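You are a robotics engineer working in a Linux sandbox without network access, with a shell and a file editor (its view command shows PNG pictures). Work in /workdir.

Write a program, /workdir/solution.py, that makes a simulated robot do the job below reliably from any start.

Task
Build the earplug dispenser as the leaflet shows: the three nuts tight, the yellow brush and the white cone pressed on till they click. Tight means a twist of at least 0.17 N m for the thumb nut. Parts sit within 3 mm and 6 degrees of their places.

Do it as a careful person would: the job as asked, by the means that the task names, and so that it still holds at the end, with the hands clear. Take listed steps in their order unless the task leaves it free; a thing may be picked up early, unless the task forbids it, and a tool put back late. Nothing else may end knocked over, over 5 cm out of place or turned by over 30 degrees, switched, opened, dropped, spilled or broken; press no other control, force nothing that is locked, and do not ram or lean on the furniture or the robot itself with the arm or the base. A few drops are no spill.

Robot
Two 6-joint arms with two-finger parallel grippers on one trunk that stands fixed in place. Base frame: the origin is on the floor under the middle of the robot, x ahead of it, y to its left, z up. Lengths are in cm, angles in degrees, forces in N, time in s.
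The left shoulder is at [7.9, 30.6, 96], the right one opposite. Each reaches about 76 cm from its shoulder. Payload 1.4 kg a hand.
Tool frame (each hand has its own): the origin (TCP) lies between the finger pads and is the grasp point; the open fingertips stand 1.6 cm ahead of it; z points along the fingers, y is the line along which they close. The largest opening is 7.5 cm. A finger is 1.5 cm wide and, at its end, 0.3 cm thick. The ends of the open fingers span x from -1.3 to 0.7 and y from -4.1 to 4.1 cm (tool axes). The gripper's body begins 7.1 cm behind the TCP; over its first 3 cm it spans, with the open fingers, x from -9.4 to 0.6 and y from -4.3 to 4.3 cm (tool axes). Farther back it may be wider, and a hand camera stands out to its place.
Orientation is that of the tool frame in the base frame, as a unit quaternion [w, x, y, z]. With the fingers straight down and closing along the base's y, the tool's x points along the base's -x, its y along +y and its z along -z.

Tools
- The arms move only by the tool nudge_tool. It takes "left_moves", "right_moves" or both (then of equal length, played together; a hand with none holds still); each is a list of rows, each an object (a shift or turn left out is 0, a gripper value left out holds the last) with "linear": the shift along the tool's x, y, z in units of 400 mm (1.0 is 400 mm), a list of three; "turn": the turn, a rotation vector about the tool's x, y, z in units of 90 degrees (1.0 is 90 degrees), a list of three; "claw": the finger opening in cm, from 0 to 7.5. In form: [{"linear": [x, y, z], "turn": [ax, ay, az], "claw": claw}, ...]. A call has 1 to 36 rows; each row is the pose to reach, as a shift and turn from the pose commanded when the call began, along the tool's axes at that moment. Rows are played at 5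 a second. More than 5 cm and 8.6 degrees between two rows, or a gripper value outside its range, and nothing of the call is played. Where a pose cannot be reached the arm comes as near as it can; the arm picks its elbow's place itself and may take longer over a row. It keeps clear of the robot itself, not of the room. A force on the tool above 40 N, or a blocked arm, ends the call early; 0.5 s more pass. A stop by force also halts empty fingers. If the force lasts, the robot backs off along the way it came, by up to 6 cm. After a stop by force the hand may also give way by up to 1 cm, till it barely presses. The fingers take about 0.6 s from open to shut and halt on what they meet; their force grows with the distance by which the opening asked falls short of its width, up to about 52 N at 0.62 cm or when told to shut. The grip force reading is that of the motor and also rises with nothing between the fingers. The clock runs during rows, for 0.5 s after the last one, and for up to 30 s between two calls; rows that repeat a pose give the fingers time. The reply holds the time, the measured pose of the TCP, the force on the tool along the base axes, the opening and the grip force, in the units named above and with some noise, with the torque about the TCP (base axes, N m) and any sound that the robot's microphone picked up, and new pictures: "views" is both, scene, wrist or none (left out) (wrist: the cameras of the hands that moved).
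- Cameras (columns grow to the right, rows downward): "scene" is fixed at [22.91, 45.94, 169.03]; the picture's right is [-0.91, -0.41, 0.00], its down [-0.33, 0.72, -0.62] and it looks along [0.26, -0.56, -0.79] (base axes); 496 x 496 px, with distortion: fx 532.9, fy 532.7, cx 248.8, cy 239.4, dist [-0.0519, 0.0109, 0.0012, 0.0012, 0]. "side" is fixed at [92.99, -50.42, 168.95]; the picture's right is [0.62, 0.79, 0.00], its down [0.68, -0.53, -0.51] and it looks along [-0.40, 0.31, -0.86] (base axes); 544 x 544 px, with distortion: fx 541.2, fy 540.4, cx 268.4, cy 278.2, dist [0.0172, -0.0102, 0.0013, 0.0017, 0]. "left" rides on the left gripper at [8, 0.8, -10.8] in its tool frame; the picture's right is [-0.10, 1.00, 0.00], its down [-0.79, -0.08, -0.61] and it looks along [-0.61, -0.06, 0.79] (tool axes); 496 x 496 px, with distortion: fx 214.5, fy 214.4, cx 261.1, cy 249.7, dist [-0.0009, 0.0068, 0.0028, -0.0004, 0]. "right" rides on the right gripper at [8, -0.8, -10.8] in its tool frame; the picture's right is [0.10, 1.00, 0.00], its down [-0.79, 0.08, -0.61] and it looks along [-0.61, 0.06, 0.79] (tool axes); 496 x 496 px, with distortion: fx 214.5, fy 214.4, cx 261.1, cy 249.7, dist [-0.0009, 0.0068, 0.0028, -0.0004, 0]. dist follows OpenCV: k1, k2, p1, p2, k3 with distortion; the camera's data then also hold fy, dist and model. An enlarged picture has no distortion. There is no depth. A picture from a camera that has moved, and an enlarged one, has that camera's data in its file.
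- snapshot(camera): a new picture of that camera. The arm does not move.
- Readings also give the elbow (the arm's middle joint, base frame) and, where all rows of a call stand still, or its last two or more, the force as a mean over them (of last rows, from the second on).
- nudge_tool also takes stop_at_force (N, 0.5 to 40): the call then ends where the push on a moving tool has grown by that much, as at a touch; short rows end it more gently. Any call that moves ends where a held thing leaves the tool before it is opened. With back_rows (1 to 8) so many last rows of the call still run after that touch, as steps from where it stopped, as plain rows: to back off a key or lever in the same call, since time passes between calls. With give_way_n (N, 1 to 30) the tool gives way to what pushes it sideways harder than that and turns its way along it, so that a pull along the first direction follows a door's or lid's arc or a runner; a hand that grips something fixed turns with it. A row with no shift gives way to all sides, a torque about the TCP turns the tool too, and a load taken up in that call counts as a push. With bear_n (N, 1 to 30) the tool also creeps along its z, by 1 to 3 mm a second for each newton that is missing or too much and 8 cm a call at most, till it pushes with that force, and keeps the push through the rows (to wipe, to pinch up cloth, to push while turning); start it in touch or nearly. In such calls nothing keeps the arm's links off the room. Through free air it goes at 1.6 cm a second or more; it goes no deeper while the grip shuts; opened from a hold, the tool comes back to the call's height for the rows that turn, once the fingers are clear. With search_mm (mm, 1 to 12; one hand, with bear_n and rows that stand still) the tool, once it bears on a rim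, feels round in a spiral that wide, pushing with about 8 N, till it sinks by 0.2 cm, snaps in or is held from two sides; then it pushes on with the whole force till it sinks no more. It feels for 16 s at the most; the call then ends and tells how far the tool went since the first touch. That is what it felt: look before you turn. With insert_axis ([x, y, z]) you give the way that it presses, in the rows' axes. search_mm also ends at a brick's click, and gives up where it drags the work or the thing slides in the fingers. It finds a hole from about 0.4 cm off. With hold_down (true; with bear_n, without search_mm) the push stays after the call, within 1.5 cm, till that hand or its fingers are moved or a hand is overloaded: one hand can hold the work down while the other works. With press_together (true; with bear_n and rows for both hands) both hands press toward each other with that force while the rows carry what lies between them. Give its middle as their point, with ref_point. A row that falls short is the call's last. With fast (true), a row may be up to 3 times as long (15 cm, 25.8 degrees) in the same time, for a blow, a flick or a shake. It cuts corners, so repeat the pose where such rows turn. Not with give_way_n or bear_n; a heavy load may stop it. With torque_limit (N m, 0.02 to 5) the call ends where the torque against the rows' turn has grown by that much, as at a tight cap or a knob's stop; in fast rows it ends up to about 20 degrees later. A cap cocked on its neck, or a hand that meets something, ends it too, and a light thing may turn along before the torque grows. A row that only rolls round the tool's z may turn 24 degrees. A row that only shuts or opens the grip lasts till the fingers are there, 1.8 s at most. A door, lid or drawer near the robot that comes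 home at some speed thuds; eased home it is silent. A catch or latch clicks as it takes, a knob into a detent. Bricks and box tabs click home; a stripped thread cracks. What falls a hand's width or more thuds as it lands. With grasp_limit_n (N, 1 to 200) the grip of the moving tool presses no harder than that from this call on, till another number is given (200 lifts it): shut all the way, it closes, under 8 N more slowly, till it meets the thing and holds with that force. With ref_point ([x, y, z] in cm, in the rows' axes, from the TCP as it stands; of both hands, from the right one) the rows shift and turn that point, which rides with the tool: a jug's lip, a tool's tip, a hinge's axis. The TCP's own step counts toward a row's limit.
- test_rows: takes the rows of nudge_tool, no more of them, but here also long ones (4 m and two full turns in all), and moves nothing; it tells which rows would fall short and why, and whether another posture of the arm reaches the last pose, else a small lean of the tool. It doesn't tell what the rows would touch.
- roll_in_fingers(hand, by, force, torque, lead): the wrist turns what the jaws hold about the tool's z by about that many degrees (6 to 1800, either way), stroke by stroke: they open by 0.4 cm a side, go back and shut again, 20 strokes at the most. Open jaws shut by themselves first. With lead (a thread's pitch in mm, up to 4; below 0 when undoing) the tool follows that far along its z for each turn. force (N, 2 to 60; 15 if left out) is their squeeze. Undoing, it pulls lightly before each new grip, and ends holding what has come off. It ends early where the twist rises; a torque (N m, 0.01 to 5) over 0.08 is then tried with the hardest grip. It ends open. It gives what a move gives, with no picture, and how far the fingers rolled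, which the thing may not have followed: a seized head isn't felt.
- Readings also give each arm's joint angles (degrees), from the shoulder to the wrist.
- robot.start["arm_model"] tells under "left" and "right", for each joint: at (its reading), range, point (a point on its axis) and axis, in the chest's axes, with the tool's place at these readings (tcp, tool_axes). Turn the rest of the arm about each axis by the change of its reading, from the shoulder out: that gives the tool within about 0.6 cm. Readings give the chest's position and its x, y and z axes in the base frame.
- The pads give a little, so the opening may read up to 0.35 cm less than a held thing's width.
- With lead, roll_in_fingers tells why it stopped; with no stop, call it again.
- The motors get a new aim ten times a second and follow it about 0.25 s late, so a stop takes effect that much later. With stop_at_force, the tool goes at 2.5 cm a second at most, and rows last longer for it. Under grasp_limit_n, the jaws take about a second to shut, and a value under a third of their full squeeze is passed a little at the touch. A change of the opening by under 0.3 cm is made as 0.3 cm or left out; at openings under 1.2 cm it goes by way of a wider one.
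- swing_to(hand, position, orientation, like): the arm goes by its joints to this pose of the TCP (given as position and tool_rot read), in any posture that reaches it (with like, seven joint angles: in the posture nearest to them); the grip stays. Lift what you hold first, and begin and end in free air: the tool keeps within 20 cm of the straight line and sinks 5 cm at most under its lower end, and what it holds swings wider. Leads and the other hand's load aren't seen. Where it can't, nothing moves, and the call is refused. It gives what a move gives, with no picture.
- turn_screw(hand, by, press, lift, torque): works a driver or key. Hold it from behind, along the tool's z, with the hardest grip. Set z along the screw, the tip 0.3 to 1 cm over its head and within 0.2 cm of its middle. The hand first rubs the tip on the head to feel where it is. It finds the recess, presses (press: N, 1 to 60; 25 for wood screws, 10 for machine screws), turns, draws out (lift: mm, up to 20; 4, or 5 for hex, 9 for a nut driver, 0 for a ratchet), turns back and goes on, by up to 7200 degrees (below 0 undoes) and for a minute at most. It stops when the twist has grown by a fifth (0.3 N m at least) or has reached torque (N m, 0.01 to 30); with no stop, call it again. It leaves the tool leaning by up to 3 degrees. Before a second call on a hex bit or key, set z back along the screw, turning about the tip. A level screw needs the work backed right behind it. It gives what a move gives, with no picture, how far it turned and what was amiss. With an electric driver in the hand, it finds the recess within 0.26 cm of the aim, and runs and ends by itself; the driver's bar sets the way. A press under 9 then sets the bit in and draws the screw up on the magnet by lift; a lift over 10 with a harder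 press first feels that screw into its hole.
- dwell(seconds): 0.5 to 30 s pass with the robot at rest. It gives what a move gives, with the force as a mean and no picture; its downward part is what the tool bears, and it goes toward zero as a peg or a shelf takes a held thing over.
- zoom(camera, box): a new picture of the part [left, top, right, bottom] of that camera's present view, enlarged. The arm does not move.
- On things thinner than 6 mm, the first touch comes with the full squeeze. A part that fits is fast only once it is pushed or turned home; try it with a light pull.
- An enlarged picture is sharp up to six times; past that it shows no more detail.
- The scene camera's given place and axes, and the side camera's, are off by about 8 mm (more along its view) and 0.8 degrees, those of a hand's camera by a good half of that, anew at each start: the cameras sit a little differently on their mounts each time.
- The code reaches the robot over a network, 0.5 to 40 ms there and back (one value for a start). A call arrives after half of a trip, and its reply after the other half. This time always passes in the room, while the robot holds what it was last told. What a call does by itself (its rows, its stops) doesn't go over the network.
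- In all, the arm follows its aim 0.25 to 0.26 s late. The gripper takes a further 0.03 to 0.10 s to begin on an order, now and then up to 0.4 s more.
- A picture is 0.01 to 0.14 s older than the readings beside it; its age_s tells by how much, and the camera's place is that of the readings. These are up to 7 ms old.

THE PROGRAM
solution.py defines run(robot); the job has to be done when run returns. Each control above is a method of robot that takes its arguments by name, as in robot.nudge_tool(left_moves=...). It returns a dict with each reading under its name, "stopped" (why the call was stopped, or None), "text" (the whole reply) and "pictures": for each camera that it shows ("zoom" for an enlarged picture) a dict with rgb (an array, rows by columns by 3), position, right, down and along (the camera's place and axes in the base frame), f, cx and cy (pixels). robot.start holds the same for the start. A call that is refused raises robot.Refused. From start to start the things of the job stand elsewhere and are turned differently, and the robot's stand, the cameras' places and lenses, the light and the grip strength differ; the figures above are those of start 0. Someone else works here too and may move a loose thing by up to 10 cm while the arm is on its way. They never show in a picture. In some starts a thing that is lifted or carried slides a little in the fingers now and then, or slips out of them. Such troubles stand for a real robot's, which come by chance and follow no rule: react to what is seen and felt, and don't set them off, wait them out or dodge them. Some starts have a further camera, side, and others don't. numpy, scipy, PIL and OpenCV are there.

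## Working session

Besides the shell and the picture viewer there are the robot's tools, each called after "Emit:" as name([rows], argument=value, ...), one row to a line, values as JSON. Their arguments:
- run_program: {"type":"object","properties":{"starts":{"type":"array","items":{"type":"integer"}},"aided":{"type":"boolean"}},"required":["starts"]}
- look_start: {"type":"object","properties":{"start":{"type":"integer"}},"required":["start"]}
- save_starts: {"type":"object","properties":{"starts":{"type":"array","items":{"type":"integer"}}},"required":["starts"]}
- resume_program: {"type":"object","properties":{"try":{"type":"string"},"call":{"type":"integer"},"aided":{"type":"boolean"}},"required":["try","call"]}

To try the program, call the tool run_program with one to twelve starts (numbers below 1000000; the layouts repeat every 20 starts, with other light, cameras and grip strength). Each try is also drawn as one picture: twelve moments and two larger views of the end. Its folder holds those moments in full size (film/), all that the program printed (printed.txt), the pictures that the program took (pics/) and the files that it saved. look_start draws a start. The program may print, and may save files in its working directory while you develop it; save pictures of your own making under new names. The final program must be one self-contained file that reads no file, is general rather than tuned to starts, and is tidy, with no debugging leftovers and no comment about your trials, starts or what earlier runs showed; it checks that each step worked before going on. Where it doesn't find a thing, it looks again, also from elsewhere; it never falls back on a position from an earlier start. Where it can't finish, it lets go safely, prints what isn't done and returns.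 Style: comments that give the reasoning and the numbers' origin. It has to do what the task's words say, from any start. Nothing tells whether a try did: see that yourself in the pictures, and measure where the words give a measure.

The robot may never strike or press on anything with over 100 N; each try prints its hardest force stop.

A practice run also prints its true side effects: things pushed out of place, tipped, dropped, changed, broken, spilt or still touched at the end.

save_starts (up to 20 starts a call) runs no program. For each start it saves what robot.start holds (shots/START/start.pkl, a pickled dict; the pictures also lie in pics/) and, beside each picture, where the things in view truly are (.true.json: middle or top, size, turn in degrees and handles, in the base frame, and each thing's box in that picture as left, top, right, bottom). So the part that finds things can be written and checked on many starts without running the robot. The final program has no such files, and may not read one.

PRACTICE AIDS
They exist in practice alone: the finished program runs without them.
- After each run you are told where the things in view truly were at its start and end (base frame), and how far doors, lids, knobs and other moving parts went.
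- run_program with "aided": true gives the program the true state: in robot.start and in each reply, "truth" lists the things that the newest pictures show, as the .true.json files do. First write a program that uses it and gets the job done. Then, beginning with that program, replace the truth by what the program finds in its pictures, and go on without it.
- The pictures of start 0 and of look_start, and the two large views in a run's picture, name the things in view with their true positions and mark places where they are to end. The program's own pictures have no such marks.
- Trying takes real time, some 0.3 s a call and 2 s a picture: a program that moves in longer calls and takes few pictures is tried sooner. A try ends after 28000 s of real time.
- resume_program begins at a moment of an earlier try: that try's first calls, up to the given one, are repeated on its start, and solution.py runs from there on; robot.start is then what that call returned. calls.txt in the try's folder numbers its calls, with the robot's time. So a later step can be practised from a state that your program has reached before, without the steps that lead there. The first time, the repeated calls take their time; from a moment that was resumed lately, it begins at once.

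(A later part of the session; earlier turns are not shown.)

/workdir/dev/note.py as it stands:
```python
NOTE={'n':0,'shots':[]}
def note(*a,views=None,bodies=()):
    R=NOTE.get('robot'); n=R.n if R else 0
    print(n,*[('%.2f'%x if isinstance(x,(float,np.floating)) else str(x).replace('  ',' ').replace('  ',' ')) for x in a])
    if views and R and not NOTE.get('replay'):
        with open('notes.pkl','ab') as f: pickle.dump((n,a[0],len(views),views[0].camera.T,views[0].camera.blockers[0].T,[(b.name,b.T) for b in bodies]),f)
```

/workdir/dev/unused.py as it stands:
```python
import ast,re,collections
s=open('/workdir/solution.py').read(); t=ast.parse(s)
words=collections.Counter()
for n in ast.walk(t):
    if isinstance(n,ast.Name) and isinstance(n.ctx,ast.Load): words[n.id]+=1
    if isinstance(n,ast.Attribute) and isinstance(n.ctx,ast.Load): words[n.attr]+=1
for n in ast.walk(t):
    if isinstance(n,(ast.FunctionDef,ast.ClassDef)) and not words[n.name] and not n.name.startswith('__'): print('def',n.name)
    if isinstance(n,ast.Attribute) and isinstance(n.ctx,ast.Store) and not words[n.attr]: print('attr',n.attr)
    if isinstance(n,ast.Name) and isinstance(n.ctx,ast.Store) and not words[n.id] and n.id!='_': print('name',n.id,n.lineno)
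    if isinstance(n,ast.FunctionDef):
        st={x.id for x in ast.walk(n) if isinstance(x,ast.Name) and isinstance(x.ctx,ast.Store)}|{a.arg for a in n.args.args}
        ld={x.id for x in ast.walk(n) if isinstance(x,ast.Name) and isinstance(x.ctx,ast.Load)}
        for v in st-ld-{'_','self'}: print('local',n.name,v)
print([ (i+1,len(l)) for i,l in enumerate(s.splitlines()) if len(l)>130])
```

Emit:
run_program(starts=[195,183,196,167], aided=true)

```text
start 195: the program ran to its end; ended at 238 s after 150 calls; force stops 0; side effects: none; picture: runs/040_start195/film.png
truly, at the start (base frame, cm): catch cup middle [46.5, -2.0, 76.4], turned -90.0 degrees; long sleeve middle [47.6, -8.6, 77.3], turned -125.0 degrees; long sleeve middle [48.2, 25.0, 76.2], turned 167.0 degrees; long sleeve middle [42.1, 19.2, 77.3], turned 33.0 degrees; axle plate middle [62.6, 2.0, 77.1], turned -90.0 degrees; glide ring middle [54.0, 15.5, 76.2], turned -90.0 degrees; dosing wheel middle [65.0, 15.0, 77.5], turned -90.0 degrees; short sleeve middle [74.8, -22.1, 75.5], turned -104.0 degrees; short sleeve middle [47.0, -19.4, 76.6], turned -20.0 degrees; short sleeve middle [50.5, -40.5, 76.6], turned -90.0 degrees; collar plate middle [62.6, -35.5, 76.0], turned -90.0 degrees; hopper tube middle [75.7, -47.3, 78.5], turned 166.0 degrees; hopper lid middle [56.4, -54.0, 76.6], turned 0.0 degrees; sign card middle [45.0, -11.5, 77.2], turned -90.0 degrees; thumb nut middle [45.7, -24.3, 75.9], turned 43.0 degrees; thumb nut middle [44.8, -35.5, 75.9], turned -90.0 degrees
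truly, at the end (base frame, cm): catch cup middle [51.5, -47.1, 76.4], turned -150.0 degrees; long sleeve middle [47.6, -8.6, 77.3], turned -125.0 degrees; long sleeve middle [48.2, 25.0, 76.2], turned 167.0 degrees; long sleeve middle [42.1, 19.2, 77.3], turned 33.0 degrees; axle plate middle [62.6, 2.0, 77.1], turned -90.0 degrees; glide ring middle [54.0, 15.5, 76.2], turned -90.0 degrees; dosing wheel middle [65.0, 15.0, 77.5], turned -90.0 degrees; short sleeve middle [49.1, 6.9, 76.6], turned -85.0 degrees; short sleeve middle [47.0, -19.4, 76.6], turned -20.0 degrees; short sleeve middle [50.5, -40.5, 76.6], turned -90.0 degrees; collar plate middle [62.6, -35.5, 76.0], turned -90.0 degrees; hopper tube middle [74.9, -47.3, 78.6], turned 174.0 degrees; hopper lid middle [56.4, -54.0, 76.6], turned 0.0 degrees; sign card middle [45.0, -11.5, 77.2], turned -90.0 degrees; thumb nut middle [45.7, -24.3, 75.9], turned 43.0 degrees; thumb nut middle [44.8, -35.5, 75.9], turned -90.0 degrees
 real 497 {'zoom': (78, 81), 'swing_to': (4, 4), 'nudge_tool': (67, 232), 'dwell': (1, 3)}

start 183: the program ran to its end; ended at 314 s after 190 calls; force stops 0; side effects: none; picture: runs/040_start183/film.png
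truly, at the start (base frame, cm): catch cup middle [46.5, -2.0, 76.4], turned -90.0 degrees; long sleeve middle [46.2, 24.9, 76.2], turned -94.0 degrees; long sleeve middle [63.9, 22.7, 76.2], turned 31.0 degrees; long sleeve middle [48.0, -15.3, 77.3], turned -32.0 degrees; axle plate middle [62.6, 2.0, 77.1], turned -90.0 degrees; glide ring middle [54.0, 15.5, 76.2], turned -90.0 degrees; dosing wheel middle [65.0, 15.0, 77.5], turned -90.0 degrees; short sleeve middle [74.4, -35.3, 75.5], turned 21.0 degrees; short sleeve middle [43.1, -25.0, 76.6], turned 132.0 degrees; short sleeve middle [50.5, -40.5, 76.6], turned -90.0 degrees; collar plate middle [62.6, -35.5, 76.0], turned -90.0 degrees; hopper tube middle [70.8, -55.8, 78.6], turned -6.0 degrees; hopper lid middle [43.6, -57.0, 76.2], turned -116.0 degrees; sign card middle [45.0, -11.5, 77.2], turned -90.0 degrees; thumb nut middle [47.0, -29.3, 75.9], turned 59.0 degrees; thumb nut middle [39.1, -19.5, 75.2], turned 85.0 degrees
truly, at the end (base frame, cm): catch cup middle [52.2, 10.2, 76.4], turned -84.0 degrees; long sleeve middle [46.2, 24.9, 76.2], turned -94.0 degrees; long sleeve middle [63.9, 22.7, 76.2], turned 31.0 degrees; long sleeve middle [48.0, -15.3, 77.3], turned -32.0 degrees; axle plate middle [62.6, 2.0, 77.1], turned -90.0 degrees; glide ring middle [54.0, 15.5, 76.2], turned -90.0 degrees; dosing wheel middle [65.0, 15.0, 77.5], turned -90.0 degrees; short sleeve middle [54.3, -43.0, 76.6], turned -21.0 degrees; short sleeve middle [43.1, -25.0, 76.6], turned 132.0 degrees; short sleeve middle [50.5, -40.5, 76.6], turned -90.0 degrees; collar plate middle [62.6, -35.5, 76.0], turned -90.0 degrees; hopper tube middle [70.8, -55.8, 78.6], turned -6.0 degrees; hopper lid middle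 [43.6, -57.0, 76.2], turned -116.0 degrees; sign card middle [45.0, -11.5, 77.2], turned -90.0 degrees; thumb nut middle [47.0, -29.3, 75.9], turned 59.0 degrees; thumb nut middle [39.1, -19.5, 75.2], turned 85.0 degrees
 real 600 {'zoom': (94, 98), 'swing_to': (3, 2), 'nudge_tool': (93, 306)}

start 196: the program ran to its end; ended at 222 s after 132 calls; force stops 0; side effects: none; picture: runs/040_start196/film.png
truly, at the start (base frame, cm): catch cup middle [46.5, -2.0, 76.4], turned -90.0 degrees; long sleeve middle [65.3, 24.7, 76.2], turned 140.0 degrees; long sleeve middle [73.5, 19.5, 76.2], turned 176.0 degrees; long sleeve middle [55.2, 25.8, 76.2], turned -156.0 degrees; axle plate middle [62.6, 2.0, 77.1], turned -90.0 degrees; glide ring middle [54.0, 15.5, 76.2], turned -90.0 degrees; dosing wheel middle [65.0, 15.0, 77.5], turned -90.0 degrees; short sleeve middle [44.5, -19.2, 76.6], turned 176.0 degrees; short sleeve middle [40.5, -29.9, 75.5], turned -145.0 degrees; short sleeve middle [53.4, -41.0, 76.6], turned 47.0 degrees; collar plate middle [62.6, -35.5, 76.0], turned -90.0 degrees; hopper tube middle [67.2, -54.0, 79.1], turned -65.0 degrees; hopper lid middle [55.0, -49.5, 76.6], turned -90.0 degrees; sign card middle [45.0, -11.5, 77.2], turned -90.0 degrees; thumb nut middle [40.5, -24.1, 75.1], turned 107.0 degrees; thumb nut middle [40.3, -33.4, 75.0], turned -90.0 degrees
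truly, at the end (base frame, cm): catch cup middle [50.2, 0.1, 76.4], turned -90.0 degrees; long sleeve middle [65.3, 24.7, 76.2], turned 140.0 degrees; long sleeve middle [49.1, 9.1, 77.3], turned 166.0 degrees; long sleeve middle [55.2, 25.8, 76.2], turned -156.0 degrees; axle plate middle [62.6, 2.0, 77.1], turned -90.0 degrees; glide ring middle [54.0, 15.5, 76.2], turned -90.0 degrees; dosing wheel middle [65.0, 15.0, 77.5], turned -90.0 degrees; short sleeve middle [44.5, -19.2, 76.6], turned 176.0 degrees; short sleeve middle [40.5, -29.9, 75.5], turned -145.0 degrees; short sleeve middle [53.4, -41.0, 76.6], turned 47.0 degrees; collar plate middle [62.6, -35.5, 76.0], turned -90.0 degrees; hopper tube middle [67.2, -54.0, 79.1], turned -65.0 degrees; hopper lid middle [55.0, -49.5, 76.6], turned -90.0 degrees; sign card middle [45.0, -11.5, 77.2], turned -90.0 degrees; thumb nut middle [40.5, -24.1, 75.1], turned 107.0 degrees; thumb nut middle [40.3, -33.4, 75.0], turned -90.0 degrees
 real 461 {'zoom': (76, 79), 'swing_to': (3, 3), 'nudge_tool': (53, 194)}

start 167: the program ran to its end; ended at 260 s after 166 calls; force stops 0; side effects: none; picture: runs/040_start167/film.png
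truly, at the start (base frame, cm): catch cup middle [46.5, 3.0, 76.4], turned -90.0 degrees; long sleeve middle [43.9, 16.5, 77.3], turned 154.0 degrees; long sleeve middle [55.7, 29.2, 76.2], turned 88.0 degrees; long sleeve middle [48.4, 27.7, 76.2], turned -44.0 degrees; axle plate middle [62.6, 7.0, 77.1], turned -90.0 degrees; glide ring middle [54.0, 20.5, 76.2], turned -90.0 degrees; dosing wheel middle [65.0, 20.0, 77.5], turned -90.0 degrees; short sleeve middle [45.7, -13.5, 76.6], turned -107.0 degrees; short sleeve middle [48.6, -30.9, 76.6], turned 86.0 degrees; short sleeve middle [50.5, -35.5, 76.6], turned -90.0 degrees; collar plate middle [62.6, -30.5, 76.0], turned -90.0 degrees; hopper tube middle [75.4, -46.6, 78.5], turned 85.0 degrees; hopper lid middle [55.1, -47.1, 76.6], turned -151.0 degrees; sign card middle [45.0, -6.5, 77.2], turned -90.0 degrees; thumb nut middle [42.2, -31.0, 75.9], turned -50.0 degrees; thumb nut middle [40.1, -20.4, 75.2], turned 93.0 degrees
truly, at the end (base frame, cm): catch cup middle [45.4, -26.0, 76.4], turned -125.0 degrees; long sleeve middle [43.9, 16.5, 77.3], turned 154.0 degrees; long sleeve middle [55.7, 29.2, 76.2], turned 88.0 degrees; long sleeve middle [48.4, 27.7, 76.2], turned -44.0 degrees; axle plate middle [62.6, 7.0, 77.1], turned -90.0 degrees; glide ring middle [54.0, 20.5, 76.2], turned -90.0 degrees; dosing wheel middle [65.0, 20.0, 77.5], turned -90.0 degrees; short sleeve middle [45.7, -13.5, 76.6], turned -107.0 degrees; short sleeve middle [48.6, -30.9, 76.6], turned 86.0 degrees; short sleeve middle [50.5, -35.5, 76.6], turned -90.0 degrees; collar plate middle [62.6, -30.5, 76.0], turned -90.0 degrees; hopper tube middle [75.4, -46.8, 78.6], turned 87.0 degrees; hopper lid middle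 [55.1, -47.1, 76.6], turned -151.0 degrees; sign card middle [45.0, -6.5, 77.2], turned -90.0 degrees; thumb nut middle [42.2, -31.0, 75.9], turned -50.0 degrees; thumb nut middle [40.1, -20.4, 75.2], turned 93.0 degrees
 real 522 {'zoom': (88, 90), 'swing_to': (2, 1), 'nudge_tool': (74, 242), 'dwell': (2, 6)}
```

```bash
cd /workdir; ls runs | tail -20; for d in runs/040*; do echo "== $d"; sed -n '/SAVED/,$p' $d/log.txt | grep "LEG\|TROUBLE\|took\|STOP\|refit" | cut -c1-200 | head -30; done
```

```text
034_start188
034_start189
034_start192
034_start195
034_start196
034_start199
035_start199
036_start199
037_start195
037_start199
038_start172
038_start183
038_start195
038_start199
039_start196
039_start199
040_start167
040_start183
040_start195
040_start196
== runs/040_start167
84 LEG cup 0.00 True
87 refit cup 0.72 [-14.48 15.03 0.01] 0.06
90 refit cup 0.69 [-14.48 15.01 0.05] 0.06
95 took cup right 4.64 12.10 [ 0.09 -0.04 0.13 0.02 -0.22 0.02]
108 LEG brush 8.65 True
111 refit brush 0.63 [ 14.1 -10.91 -1.12] 0.02
114 refit brush 0.66 [ 14.06 -10.88 -1.1 ] 0.01
122 took brush right 1.20 42.60 [ 0.04 -0.06 0.17 -0.29 -0.11 -0.15]
135 LEG tube 4.56 True
138 refit tube 0.61 [ 13.88 -34.62 -0.5 ] 8.58
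144 refit tube 0.62 [ 13.84 -34.71 -0.44] 8.57
151 took tube right 0.42 49.80 [0.01 0.12 0.09 0.84 0.33 0.84]
== runs/040_start183
84 LEG cup 0.00 True
87 refit cup 0.66 [-14.44 15.01 0.01] 0.05
90 refit cup 0.62 [-14.41 15.04 0.06] 0.21
99 took cup right 4.67 13.80 [-0.07 0.08 0.09 0.36 -0.37 -0.36]
111 LEG short sleeve 5.54 True
114 refit short sleeve 0.77 [ 13.53 -18.28 -1.14] 0.09
117 refit short sleeve 0.74 [ 13.5 -18.13 -1.14] 0.11
126 took short sleeve right 1.50 52.60 [-0.03 0.02 0.15 -0.18 -0.23 0.14]
137 LEG cone 9.55 True
140 refit cone 0.52 [ 13.2 -25.82 -1.13] 0.05
143 refit cone 0.55 [ 13.12 -25.88 -1.16] 0.02
154 took cone right 2.94 46.50 [ 0.03 0.06 0.16 -0.54 0.29 -0.78]
158 STOP ['stopped in row 36 (right hand): the held thing left the tool; the commanded pose is now the measured one']
159 TROUBLE the cone slipped out of the fingers
167 LEG cone 2.12 True
170 refit cone 0.63 [-13.8 11.1 -0.06] 0.11
173 refit cone 0.65 [-13.78 11.14 -0.02] 0.03
178 took cone right 2.90 48.80 [ 0.06 0.01 0.07 0.02 -0.32 -0.17]
== runs/040_start195
71 LEG cup 0.00 True
75 refit cup 0.71 [-14.47 15.01 0.01] 0.10
78 refit cup 0.66 [-14.41 15.06 0.05] 0.26
85 STOP ['stopped in row 2 (right hand): the held thing left the tool; the commanded pose is now the measured one']
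87 took cup right 4.67 17.80 [ 0.03 0.04 0.09 0.1 -0.24 0.25]
100 LEG short sleeve 6.24 True
103 refit short sleeve 0.76 [13.89 -5.05 -1.14] 0.03
106 refit short sleeve 0.78 [13.83 -5.12 -1.09] 0.09
112 took short sleeve right 1.48 51.50 [-0. -0.01 -0.01 -0.1 0.18 -0.29]
123 LEG tube 13.58 True
126 refit tube 0.74 [ 14.18 -30.29 -0.55] 8.45
132 refit tube 0.64 [ 13.87 -30.53 -0.53] 8.48
135 took tube right 0.52 59.40 [-0.01 0.02 -0.04 0.03 0.11 0.07]
144 STOP []
== runs/040_start196
85 LEG cup 0.00 True
89 refit cup 0.69 [-14.48 15.  0.02] 0.06
92 refit cup 0.67 [-14.47 15.01 0.04] 0.06
96 STOP ['stopped in row 2 (right hand): the held thing left the tool; the commanded pose is now the measured one']
98 took cup right 4.67 18.00 [0.05 0. 0.01 0.17 0.22 0.33]
109 LEG long sleeve 5.06 False
113 refit long sleeve 0.77 [12.59 36.5 -1.13] 0.06
116 refit long sleeve 0.75 [12.53 36.45 -1.09] 0.09
120 took long sleeve left 1.47 58.80 [ 0.09 -0.01 0.05 -0.08 -0.35 -0.04]
```

```bash
cd /workdir; wc -l src/*.py; cat dev/build.py; cat dev/main.py dev/common.py
```

```text
   276 src/a_geom.py
   136 src/b_parts.py
   259 src/c_vision.py
   378 src/d_arm.py
   242 src/e_find.py
   122 src/f_room.py
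   193 src/g_plan.py
   206 src/h_look.py
   236 src/i_job.py
   251 src/j_build.py
  2299 total
"""build.py [main.py] : src/*.py (+ dev recorder + main) -> solution.py; without arguments the notes are stripped"""
import glob,sys,re
s=''.join(open(f).read() for f in sorted(glob.glob('/workdir/src/*.py')))
if len(sys.argv)>1:
    s+='\n\n'+open('/workdir/dev/note.py').read()+open('/workdir/dev/rec.py').read()
    for m in sys.argv[1:]: s+='\n\n'+open(m).read()
else:
    s=re.sub(r'(?m)^ *(note\(.*|save\(self\))\n','',s)
open('/workdir/solution.py','w').write(s); compile(s,'solution.py','exec'); print(len(s.splitlines()),'lines')
def main(robot):
    real_run(robot)
KN={k.name:k for k in KINDS}
def save(B):
    """checkpoint for resume_program, keyed by the call number"""
    d={'arms':[{k:v for k,v in vars(A).items() if k not in('robot','held','reply','lens')}|{'held':B.loose.index(A.held) if A.held else None,'lens':{**A.lens,'rgb':[0]*496},'reply':{**A.reply,'pictures':None}} for A in B.arms],
       'loose':[(p.name,p.T) for p in B.loose],'built':[(p.name,p.T) for p in B.built]}
    pickle.dump(d,open('ck_%d.pkl'%NOTE['robot'].n,'wb')); note('SAVED', 'real %.0f'%(time.time()-NOTE['t0']))
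NOTE['t0']=time.time()
def restore(robot,f,cls):
    d=pickle.load(open(f,'rb')); B=cls.__new__(cls); B.robot=robot; B.sure=True
    B.fixed=[Body(n,sh,np.eye(4)) for n,sh in(("board", BOARD), ("holders", HOLDERS), ("pegs", PEGS))]
    B.base=Body('base',BASE,dict(d['built']).get('base',np.eye(4)))
    B.loose=[Part(KN[n],T) for n,T in d['loose']]; B.built=[B.base]+[Part(KN[n],T) for n,T in d['built'] if n!='base']; B.arms=[]
    for a in d['arms']:
        A=Arm.__new__(Arm); A.drag,A.bias=np.zeros((2,6)); vars(A).update(a); A.robot=robot; A.held=None if a['held'] is None else B.loose[a['held']]; B.arms.append(A)
    return B
def extra(r): return [l for l in r['text'].split('\n') if not l.startswith(('clock','left_','right_','chest','right joints','left joints'))]
```

```bash
cd /workdir; rm -rf runs/*/pics
python dev/build.py && python dev/unused.py | head; python dev/build.py dev/common.py dev/main.py; df -h /workdir | tail -1
```

```text
2277 lines
[]
2354 lines
/dev/vda        252G  7.0G   75G   9% /
```

Emit:
run_program(starts=[219,220,221,222,223,224,225,226])

```text
start 219: the program ran to its end; ended at 1266 s after 705 calls; force stops 0; side effects: none; picture: runs/041_start219/film.png
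truly, at the start (base frame, cm): catch cup middle [46.5, 3.0, 76.4], turned -90.0 degrees; long sleeve middle [40.0, 11.4, 76.2], turned -80.0 degrees; long sleeve middle [59.5, 30.7, 76.2], turned -52.0 degrees; long sleeve middle [67.8, 29.1, 76.2], turned 72.0 degrees; axle plate middle [62.6, 7.0, 77.1], turned -90.0 degrees; glide ring middle [54.0, 20.5, 76.2], turned -90.0 degrees; dosing wheel middle [65.0, 20.0, 77.5], turned -90.0 degrees; short sleeve middle [47.3, -14.8, 76.6], turned 116.0 degrees; short sleeve middle [46.2, -19.9, 76.6], turned 8.0 degrees; short sleeve middle [53.6, -35.7, 76.6], turned -113.0 degrees; collar plate middle [62.6, -30.5, 76.0], turned -90.0 degrees; hopper tube middle [66.4, -51.2, 78.9], turned -49.0 degrees; hopper lid middle [55.0, -44.5, 76.6], turned -90.0 degrees; sign card middle [45.0, -6.5, 77.2], turned -90.0 degrees; thumb nut middle [39.8, -18.5, 74.8], turned 165.0 degrees; thumb nut middle [74.0, -31.3, 74.8], turned 6.0 degrees
truly, at the end (base frame, cm): catch cup middle [58.5, -11.9, 77.2], turned -110.0 degrees; long sleeve middle [67.6, -11.9, 78.1], turned -110.0 degrees; long sleeve middle [58.8, -5.7, 78.1], turned -86.0 degrees; long sleeve middle [58.9, -18.2, 78.1], turned 12.0 degrees; axle plate middle [62.6, -11.9, 82.3], turned -90.0 degrees; glide ring middle [61.0, -11.9, 81.2], turned -105.0 degrees; dosing wheel middle [61.1, -11.9, 83.9], turned -90.0 degrees; short sleeve middle [67.7, -11.9, 82.4], turned 126.0 degrees; short sleeve middle [58.9, -5.8, 82.4], turned 22.0 degrees; short sleeve middle [58.9, -18.1, 82.4], turned -97.0 degrees; collar plate middle [62.6, -12.0, 84.7], turned -90.0 degrees; hopper tube middle [66.4, -51.3, 78.9], turned -49.0 degrees; hopper lid middle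 [55.0, -44.5, 76.6], turned -90.0 degrees; sign card middle [45.0, -6.5, 77.2], turned -90.0 degrees; thumb nut middle [39.8, -18.5, 74.8], turned 165.0 degrees; thumb nut middle [74.0, -31.3, 74.8], turned 6.0 degrees
 real 2994 {'zoom': (244, 424), 'swing_to': (5, 7), 'nudge_tool': (456, 2142)}

start 220: the program ran to its end; ended at 2284 s after 1144 calls; force stops 0; side effects: none; picture: runs/041_start220/film.png
truly, at the start (base frame, cm): catch cup middle [46.5, 3.0, 76.4], turned -90.0 degrees; long sleeve middle [39.1, 12.1, 74.8], turned 90.0 degrees; long sleeve middle [41.6, 15.3, 77.3], turned -70.0 degrees; long sleeve middle [75.1, 17.4, 76.2], turned 20.0 degrees; axle plate middle [62.6, 7.0, 77.1], turned -90.0 degrees; glide ring middle [54.0, 20.5, 76.2], turned -90.0 degrees; dosing wheel middle [65.0, 20.0, 77.5], turned -90.0 degrees; short sleeve middle [40.7, -34.5, 75.5], turned -83.0 degrees; short sleeve middle [44.1, -27.0, 76.6], turned 16.0 degrees; short sleeve middle [50.5, -35.5, 76.6], turned -90.0 degrees; collar plate middle [62.6, -30.5, 76.0], turned -90.0 degrees; hopper tube middle [66.0, -52.2, 78.7], turned -2.0 degrees; hopper lid middle [55.0, -44.5, 76.6], turned -90.0 degrees; sign card middle [45.0, -6.5, 77.2], turned -90.0 degrees; thumb nut middle [40.5, -15.0, 75.0], turned 94.0 degrees; thumb nut middle [48.0, -18.2, 75.9], turned -78.0 degrees
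truly, at the end (base frame, cm): catch cup middle [59.1, -12.4, 77.2], turned -113.0 degrees; long sleeve middle [59.3, -18.7, 78.1], turned -43.0 degrees; long sleeve middle [68.3, -12.9, 78.1], turned -109.0 degrees; long sleeve middle [59.8, -6.3, 78.1], turned 17.0 degrees; axle plate middle [63.4, -12.6, 82.3], turned -92.0 degrees; dosing wheel middle [61.8, -12.6, 83.9], turned -92.0 degrees; short sleeve middle [59.4, -18.7, 82.4], turned -63.0 degrees; short sleeve middle [68.4, -12.8, 82.4], turned 24.0 degrees; short sleeve middle [59.9, -6.3, 82.4], turned -60.0 degrees; collar plate middle [63.4, -12.6, 84.7], turned -92.0 degrees; hopper tube middle [61.8, -12.5, 88.4], turned 45.0 degrees; hopper lid middle [61.7, -12.6, 93.1], turned -57.0 degrees; sign card middle [53.7, -6.7, 78.0], turned -92.0 degrees; thumb nut middle [59.3, -18.7, 85.2], turned 71.0 degrees; thumb nut middle [59.9, -6.3, 85.2], turned -90.0 degrees; thumb nut middle [68.4, -12.9, 85.2], turned -92.0 degrees
 real 5971 {'zoom': (348, 570), 'swing_to': (4, 6), 'nudge_tool': (792, 4882)}

start 221: the program ran to its end; ended at 2463 s after 1227 calls; force stops 0; side effects: none; picture: runs/041_start221/film.png
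truly, at the start (base frame, cm): catch cup middle [46.5, 3.0, 76.4], turned -90.0 degrees; long sleeve middle [39.2, 23.7, 74.8], turned 87.0 degrees; long sleeve middle [41.8, 12.6, 77.3], turned 132.0 degrees; long sleeve middle [46.8, 25.0, 77.3], turned 133.0 degrees; axle plate middle [62.6, 7.0, 77.1], turned -90.0 degrees; glide ring middle [54.0, 20.5, 76.2], turned -90.0 degrees; dosing wheel middle [65.0, 20.0, 77.5], turned -90.0 degrees; short sleeve middle [50.5, -25.5, 76.6], turned -90.0 degrees; short sleeve middle [53.5, -35.2, 76.6], turned -178.0 degrees; short sleeve middle [50.5, -35.5, 76.6], turned -90.0 degrees; collar plate middle [62.6, -30.5, 76.0], turned -90.0 degrees; hopper tube middle [70.4, -46.0, 79.1], turned 104.0 degrees; hopper lid middle [54.4, -48.0, 76.6], turned 28.0 degrees; sign card middle [45.0, -6.5, 77.2], turned -90.0 degrees; thumb nut middle [74.7, -26.3, 74.8], turned 179.0 degrees; thumb nut middle [47.8, -21.3, 75.9], turned 115.0 degrees
truly, at the end (base frame, cm): catch cup middle [58.5, -12.2, 77.2], turned -110.0 degrees; long sleeve middle [59.1, -18.3, 78.1], turned 26.0 degrees; long sleeve middle [68.0, -12.1, 78.1], turned 75.0 degrees; long sleeve middle [59.0, -5.9, 78.1], turned 108.0 degrees; axle plate middle [62.9, -12.1, 82.3], turned -90.0 degrees; glide ring middle [61.3, -12.2, 81.2], turned -121.0 degrees; dosing wheel middle [61.3, -12.1, 83.9], turned -94.0 degrees; short sleeve middle [68.0, -12.1, 82.4], turned -80.0 degrees; short sleeve middle [59.2, -18.4, 82.4], turned -154.0 degrees; short sleeve middle [59.1, -6.0, 82.4], turned -56.0 degrees; collar plate middle [62.9, -12.1, 84.7], turned -89.0 degrees; hopper tube middle [61.4, -12.1, 88.4], turned 147.0 degrees; hopper lid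 middle [61.3, -12.1, 93.1], turned 68.0 degrees; sign card middle [52.9, -6.7, 78.0], turned -90.0 degrees; thumb nut middle [59.1, -18.4, 85.2], turned 169.0 degrees; thumb nut middle [59.1, -6.0, 85.2], turned 98.0 degrees
 real 6320 {'zoom': (382, 584), 'swing_to': (9, 14), 'nudge_tool': (836, 5207)}

start 222: the program ran to its end; ended at 2374 s after 1208 calls; force stops 0; side effects: none; picture: runs/041_start222/film.png
truly, at the start (base frame, cm): catch cup middle [46.5, 3.0, 76.4], turned -90.0 degrees; long sleeve middle [39.6, 15.8, 76.2], turned 38.0 degrees; long sleeve middle [72.6, 25.1, 76.2], turned -118.0 degrees; long sleeve middle [48.1, -12.5, 77.3], turned -51.0 degrees; axle plate middle [62.6, 7.0, 77.1], turned -90.0 degrees; glide ring middle [54.0, 20.5, 76.2], turned -90.0 degrees; dosing wheel middle [65.0, 20.0, 77.5], turned -90.0 degrees; short sleeve middle [39.2, -18.5, 74.8], turned 86.0 degrees; short sleeve middle [48.7, -32.6, 76.6], turned 7.0 degrees; short sleeve middle [50.5, -35.5, 76.6], turned -90.0 degrees; collar plate middle [62.6, -30.5, 76.0], turned -90.0 degrees; hopper tube middle [75.6, -41.4, 78.0], turned -30.0 degrees; hopper lid middle [50.4, -53.3, 76.1], turned -144.0 degrees; sign card middle [45.0, -6.5, 77.2], turned -90.0 degrees; thumb nut middle [47.8, -23.8, 75.9], turned -176.0 degrees; thumb nut middle [74.5, -26.3, 74.8], turned 156.0 degrees
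truly, at the end (base frame, cm): catch cup middle [58.7, -12.0, 77.2], turned -110.0 degrees; long sleeve middle [59.0, -5.7, 78.1], turned 12.0 degrees; long sleeve middle [59.1, -18.1, 78.1], turned -161.0 degrees; long sleeve middle [67.8, -11.8, 78.1], turned -58.0 degrees; axle plate middle [62.8, -11.9, 82.3], turned -89.0 degrees; glide ring middle [61.2, -11.9, 81.2], turned -115.0 degrees; dosing wheel middle [61.2, -12.0, 83.9], turned -95.0 degrees; short sleeve middle [59.2, -18.2, 82.4], turned 42.0 degrees; short sleeve middle [67.9, -11.8, 82.4], turned 29.0 degrees; short sleeve middle [59.0, -5.8, 82.4], turned -53.0 degrees; collar plate middle [62.9, -11.9, 84.7], turned -89.0 degrees; hopper tube middle [61.3, -11.9, 88.4], turned -13.0 degrees; hopper lid middle [61.3, -11.8, 93.1], turned -94.0 degrees; sign card middle [52.9, -6.6, 78.0], turned -89.0 degrees; thumb nut middle [67.9, -11.8, 85.2], turned 173.0 degrees; thumb nut middle [59.2, -18.2, 85.2], turned 133.0 degrees
 real 6300 {'zoom': (360, 593), 'swing_to': (6, 10), 'nudge_tool': (841, 5232), 'dwell': (1, 3)}

start 223: the program ran to its end; ended at 2491 s after 1257 calls; force stops 0; side effects: none; picture: runs/041_start223/film.png
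truly, at the start (base frame, cm): catch cup middle [46.5, -2.0, 76.4], turned -90.0 degrees; long sleeve middle [46.2, 24.9, 76.2], turned -94.0 degrees; long sleeve middle [63.9, 22.7, 76.2], turned 31.0 degrees; long sleeve middle [48.0, -15.3, 77.3], turned -32.0 degrees; axle plate middle [62.6, 2.0, 77.1], turned -90.0 degrees; glide ring middle [54.0, 15.5, 76.2], turned -90.0 degrees; dosing wheel middle [65.0, 15.0, 77.5], turned -90.0 degrees; short sleeve middle [74.4, -35.3, 75.5], turned 21.0 degrees; short sleeve middle [43.1, -25.0, 76.6], turned 132.0 degrees; short sleeve middle [50.5, -40.5, 76.6], turned -90.0 degrees; collar plate middle [62.6, -35.5, 76.0], turned -90.0 degrees; hopper tube middle [70.8, -55.8, 78.6], turned -6.0 degrees; hopper lid middle [43.6, -57.0, 76.2], turned -116.0 degrees; sign card middle [45.0, -11.5, 77.2], turned -90.0 degrees; thumb nut middle [47.0, -29.3, 75.9], turned 59.0 degrees; thumb nut middle [39.1, -19.5, 75.2], turned 85.0 degrees
truly, at the end (base frame, cm): catch cup middle [58.2, -16.7, 77.2], turned -109.0 degrees; long sleeve middle [58.2, -10.5, 78.1], turned -126.0 degrees; long sleeve middle [59.0, -23.0, 78.1], turned -24.0 degrees; long sleeve middle [67.3, -16.2, 78.1], turned -17.0 degrees; axle plate middle [62.4, -16.6, 82.3], turned -86.0 degrees; glide ring middle [60.7, -16.7, 81.2], turned -120.0 degrees; dosing wheel middle [60.8, -16.6, 83.9], turned -83.0 degrees; short sleeve middle [59.0, -23.0, 82.4], turned 5.0 degrees; short sleeve middle [67.4, -16.3, 82.4], turned 142.0 degrees; short sleeve middle [58.3, -10.6, 82.4], turned -52.0 degrees; collar plate middle [62.5, -16.4, 84.7], turned -86.0 degrees; hopper tube middle [60.9, -16.6, 88.4], turned 20.0 degrees; hopper lid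 middle [60.9, -16.6, 93.1], turned -61.0 degrees; sign card middle [52.2, -11.7, 78.0], turned -86.0 degrees; thumb nut middle [58.2, -10.6, 85.2], turned 25.0 degrees; thumb nut middle [59.0, -22.9, 85.2], turned -34.0 degrees
 real 6165 {'zoom': (362, 545), 'swing_to': (4, 5), 'nudge_tool': (891, 5122)}

start 224: the program ran to its end; ended at 3084 s after 1561 calls; force stops 0; side effects: none; picture: runs/041_start224/film.png
truly, at the start (base frame, cm): catch cup middle [46.5, 3.0, 76.4], turned -90.0 degrees; long sleeve middle [39.9, 10.1, 76.2], turned 110.0 degrees; long sleeve middle [56.0, 30.1, 76.2], turned -64.0 degrees; long sleeve middle [41.6, 19.8, 77.3], turned 67.0 degrees; axle plate middle [62.6, 7.0, 77.1], turned -90.0 degrees; glide ring middle [54.0, 20.5, 76.2], turned -90.0 degrees; dosing wheel middle [65.0, 20.0, 77.5], turned -90.0 degrees; short sleeve middle [41.6, -18.0, 76.6], turned -112.0 degrees; short sleeve middle [46.1, -20.0, 76.6], turned -28.0 degrees; short sleeve middle [48.5, -36.4, 76.6], turned 110.0 degrees; collar plate middle [62.6, -30.5, 76.0], turned -90.0 degrees; hopper tube middle [72.0, -50.7, 78.6], turned -87.0 degrees; hopper lid middle [57.0, -44.6, 76.6], turned 106.0 degrees; sign card middle [45.0, -6.5, 77.2], turned -90.0 degrees; thumb nut middle [45.7, -14.3, 75.9], turned -96.0 degrees; thumb nut middle [42.4, -24.6, 75.9], turned -66.0 degrees
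truly, at the end (base frame, cm): catch cup middle [58.6, -12.3, 77.2], turned -110.0 degrees; long sleeve middle [67.8, -12.4, 78.1], turned 74.0 degrees; long sleeve middle [59.1, -18.5, 78.1], turned -121.0 degrees; long sleeve middle [59.1, -6.1, 78.1], turned 37.0 degrees; axle plate middle [62.9, -12.3, 82.3], turned -90.0 degrees; glide ring middle [61.3, -12.3, 81.2], turned -115.0 degrees; dosing wheel middle [61.3, -12.3, 83.9], turned -92.0 degrees; short sleeve middle [59.1, -18.4, 82.4], turned -114.0 degrees; short sleeve middle [67.8, -12.3, 82.4], turned -22.0 degrees; short sleeve middle [59.2, -6.1, 82.4], turned 142.0 degrees; collar plate middle [62.8, -12.3, 84.7], turned -90.0 degrees; hopper tube middle [61.3, -12.3, 88.4], turned -46.0 degrees; hopper lid middle [61.4, -12.4, 93.1], turned 145.0 degrees; sign card middle [53.0, -6.7, 78.0], turned -90.0 degrees; thumb nut middle [59.1, -18.5, 85.2], turned -137.0 degrees; thumb nut middle [59.1, -6.1, 85.2], turned -79.0 degrees
 real 8635 {'zoom': (434, 693), 'swing_to': (5, 8), 'nudge_tool': (1121, 7379), 'dwell': (1, 4)}

start 225: the program ran to its end; ended at 2233 s after 1157 calls; force stops 0; side effects: none; picture: runs/041_start225/film.png
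truly, at the start (base frame, cm): catch cup middle [46.5, 3.0, 76.4], turned -90.0 degrees; long sleeve middle [41.9, 19.8, 77.3], turned -143.0 degrees; long sleeve middle [40.4, 15.2, 76.2], turned -178.0 degrees; long sleeve middle [41.0, 29.7, 76.2], turned -51.0 degrees; axle plate middle [62.6, 7.0, 77.1], turned -90.0 degrees; glide ring middle [54.0, 20.5, 76.2], turned -90.0 degrees; dosing wheel middle [65.0, 20.0, 77.5], turned -90.0 degrees; short sleeve middle [74.0, -21.7, 75.5], turned -6.0 degrees; short sleeve middle [45.9, -31.6, 76.6], turned 22.0 degrees; short sleeve middle [50.5, -35.5, 76.6], turned -90.0 degrees; collar plate middle [62.6, -30.5, 76.0], turned -90.0 degrees; hopper tube middle [61.9, -49.3, 79.1], turned -149.0 degrees; hopper lid middle [41.6, -52.8, 76.1], turned -26.0 degrees; sign card middle [45.0, -6.5, 77.2], turned -90.0 degrees; thumb nut middle [40.5, -17.6, 75.2], turned 116.0 degrees; thumb nut middle [40.5, -28.6, 75.0], turned -15.0 degrees
truly, at the end (base frame, cm): catch cup middle [58.6, -12.1, 77.2], turned -110.0 degrees; long sleeve middle [67.8, -12.0, 78.1], turned 169.0 degrees; long sleeve middle [58.9, -6.0, 78.1], turned 143.0 degrees; long sleeve middle [59.1, -18.4, 78.1], turned -91.0 degrees; axle plate middle [62.7, -12.1, 82.3], turned -89.0 degrees; glide ring middle [61.0, -12.1, 81.2], turned -115.0 degrees; dosing wheel middle [61.0, -12.1, 83.9], turned -89.0 degrees; short sleeve middle [59.0, -18.4, 82.4], turned 5.0 degrees; short sleeve middle [67.7, -12.0, 82.4], turned 39.0 degrees; short sleeve middle [58.9, -6.0, 82.4], turned -58.0 degrees; collar plate middle [62.7, -12.1, 84.7], turned -89.0 degrees; hopper tube middle [61.1, -12.1, 88.4], turned -110.0 degrees; hopper lid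 middle [61.1, -12.1, 93.1], turned 27.0 degrees; sign card middle [52.8, -6.8, 78.0], turned -89.0 degrees; thumb nut middle [59.0, -18.4, 85.2], turned 8.0 degrees; thumb nut middle [58.9, -6.0, 85.2], turned -22.0 degrees
 real 6004 {'zoom': (334, 542), 'swing_to': (15, 15), 'nudge_tool': (808, 4987)}

start 226: the program ran to its end; ended at 1812 s after 964 calls; force stops 0; side effects: none; picture: runs/041_start226/film.png
truly, at the start (base frame, cm): catch cup middle [31.5, -12.0, 76.4], turned -90.0 degrees; long sleeve middle [28.5, 15.0, 76.2], turned -92.0 degrees; long sleeve middle [40.8, 12.0, 76.2], turned -136.0 degrees; long sleeve middle [32.1, 16.6, 76.2], turned -86.0 degrees; axle plate middle [47.6, -8.0, 77.1], turned -90.0 degrees; glide ring middle [39.0, 5.5, 76.2], turned -90.0 degrees; dosing wheel middle [50.0, 5.0, 77.5], turned -90.0 degrees; short sleeve middle [24.7, -45.4, 74.8], turned 97.0 degrees; short sleeve middle [59.2, -34.6, 75.5], turned 22.0 degrees; short sleeve middle [35.5, -50.5, 76.6], turned -90.0 degrees; collar plate middle [47.6, -45.5, 76.0], turned -90.0 degrees; hopper tube middle [51.9, -64.1, 79.1], turned -66.0 degrees; hopper lid middle [40.0, -59.5, 76.6], turned -90.0 degrees; sign card middle [30.0, -21.5, 77.2], turned -90.0 degrees; thumb nut middle [25.5, -40.8, 75.1], turned -155.0 degrees; thumb nut middle [31.5, -43.0, 75.9], turned 135.0 degrees
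truly, at the end (base frame, cm): catch cup middle [43.4, -27.0, 77.2], turned -131.0 degrees; long sleeve middle [43.9, -33.2, 78.1], turned -162.0 degrees; long sleeve middle [44.0, -20.8, 78.1], turned -170.0 degrees; long sleeve middle [52.7, -27.1, 78.1], turned -145.0 degrees; axle plate middle [47.6, -27.0, 82.3], turned -90.0 degrees; glide ring middle [46.0, -27.1, 81.2], turned -130.0 degrees; dosing wheel middle [46.0, -27.0, 83.9], turned -90.0 degrees; short sleeve middle [43.8, -33.2, 82.4], turned 161.0 degrees; short sleeve middle [43.9, -20.8, 82.4], turned 32.0 degrees; short sleeve middle [52.6, -27.0, 82.4], turned -50.0 degrees; collar plate middle [47.6, -27.0, 84.7], turned -90.0 degrees; hopper tube middle [46.0, -27.0, 88.4], turned -25.0 degrees; hopper lid middle [46.0, -27.0, 93.1], turned -44.0 degrees; sign card middle [37.8, -21.5, 78.0], turned -90.0 degrees; thumb nut middle [43.8, -33.2, 85.2], turned 53.0 degrees; thumb nut middle [43.9, -20.8, 85.2], turned 104.0 degrees
 real 4287 {'zoom': (326, 514), 'swing_to': (4, 8), 'nudge_tool': (634, 3308)}
```

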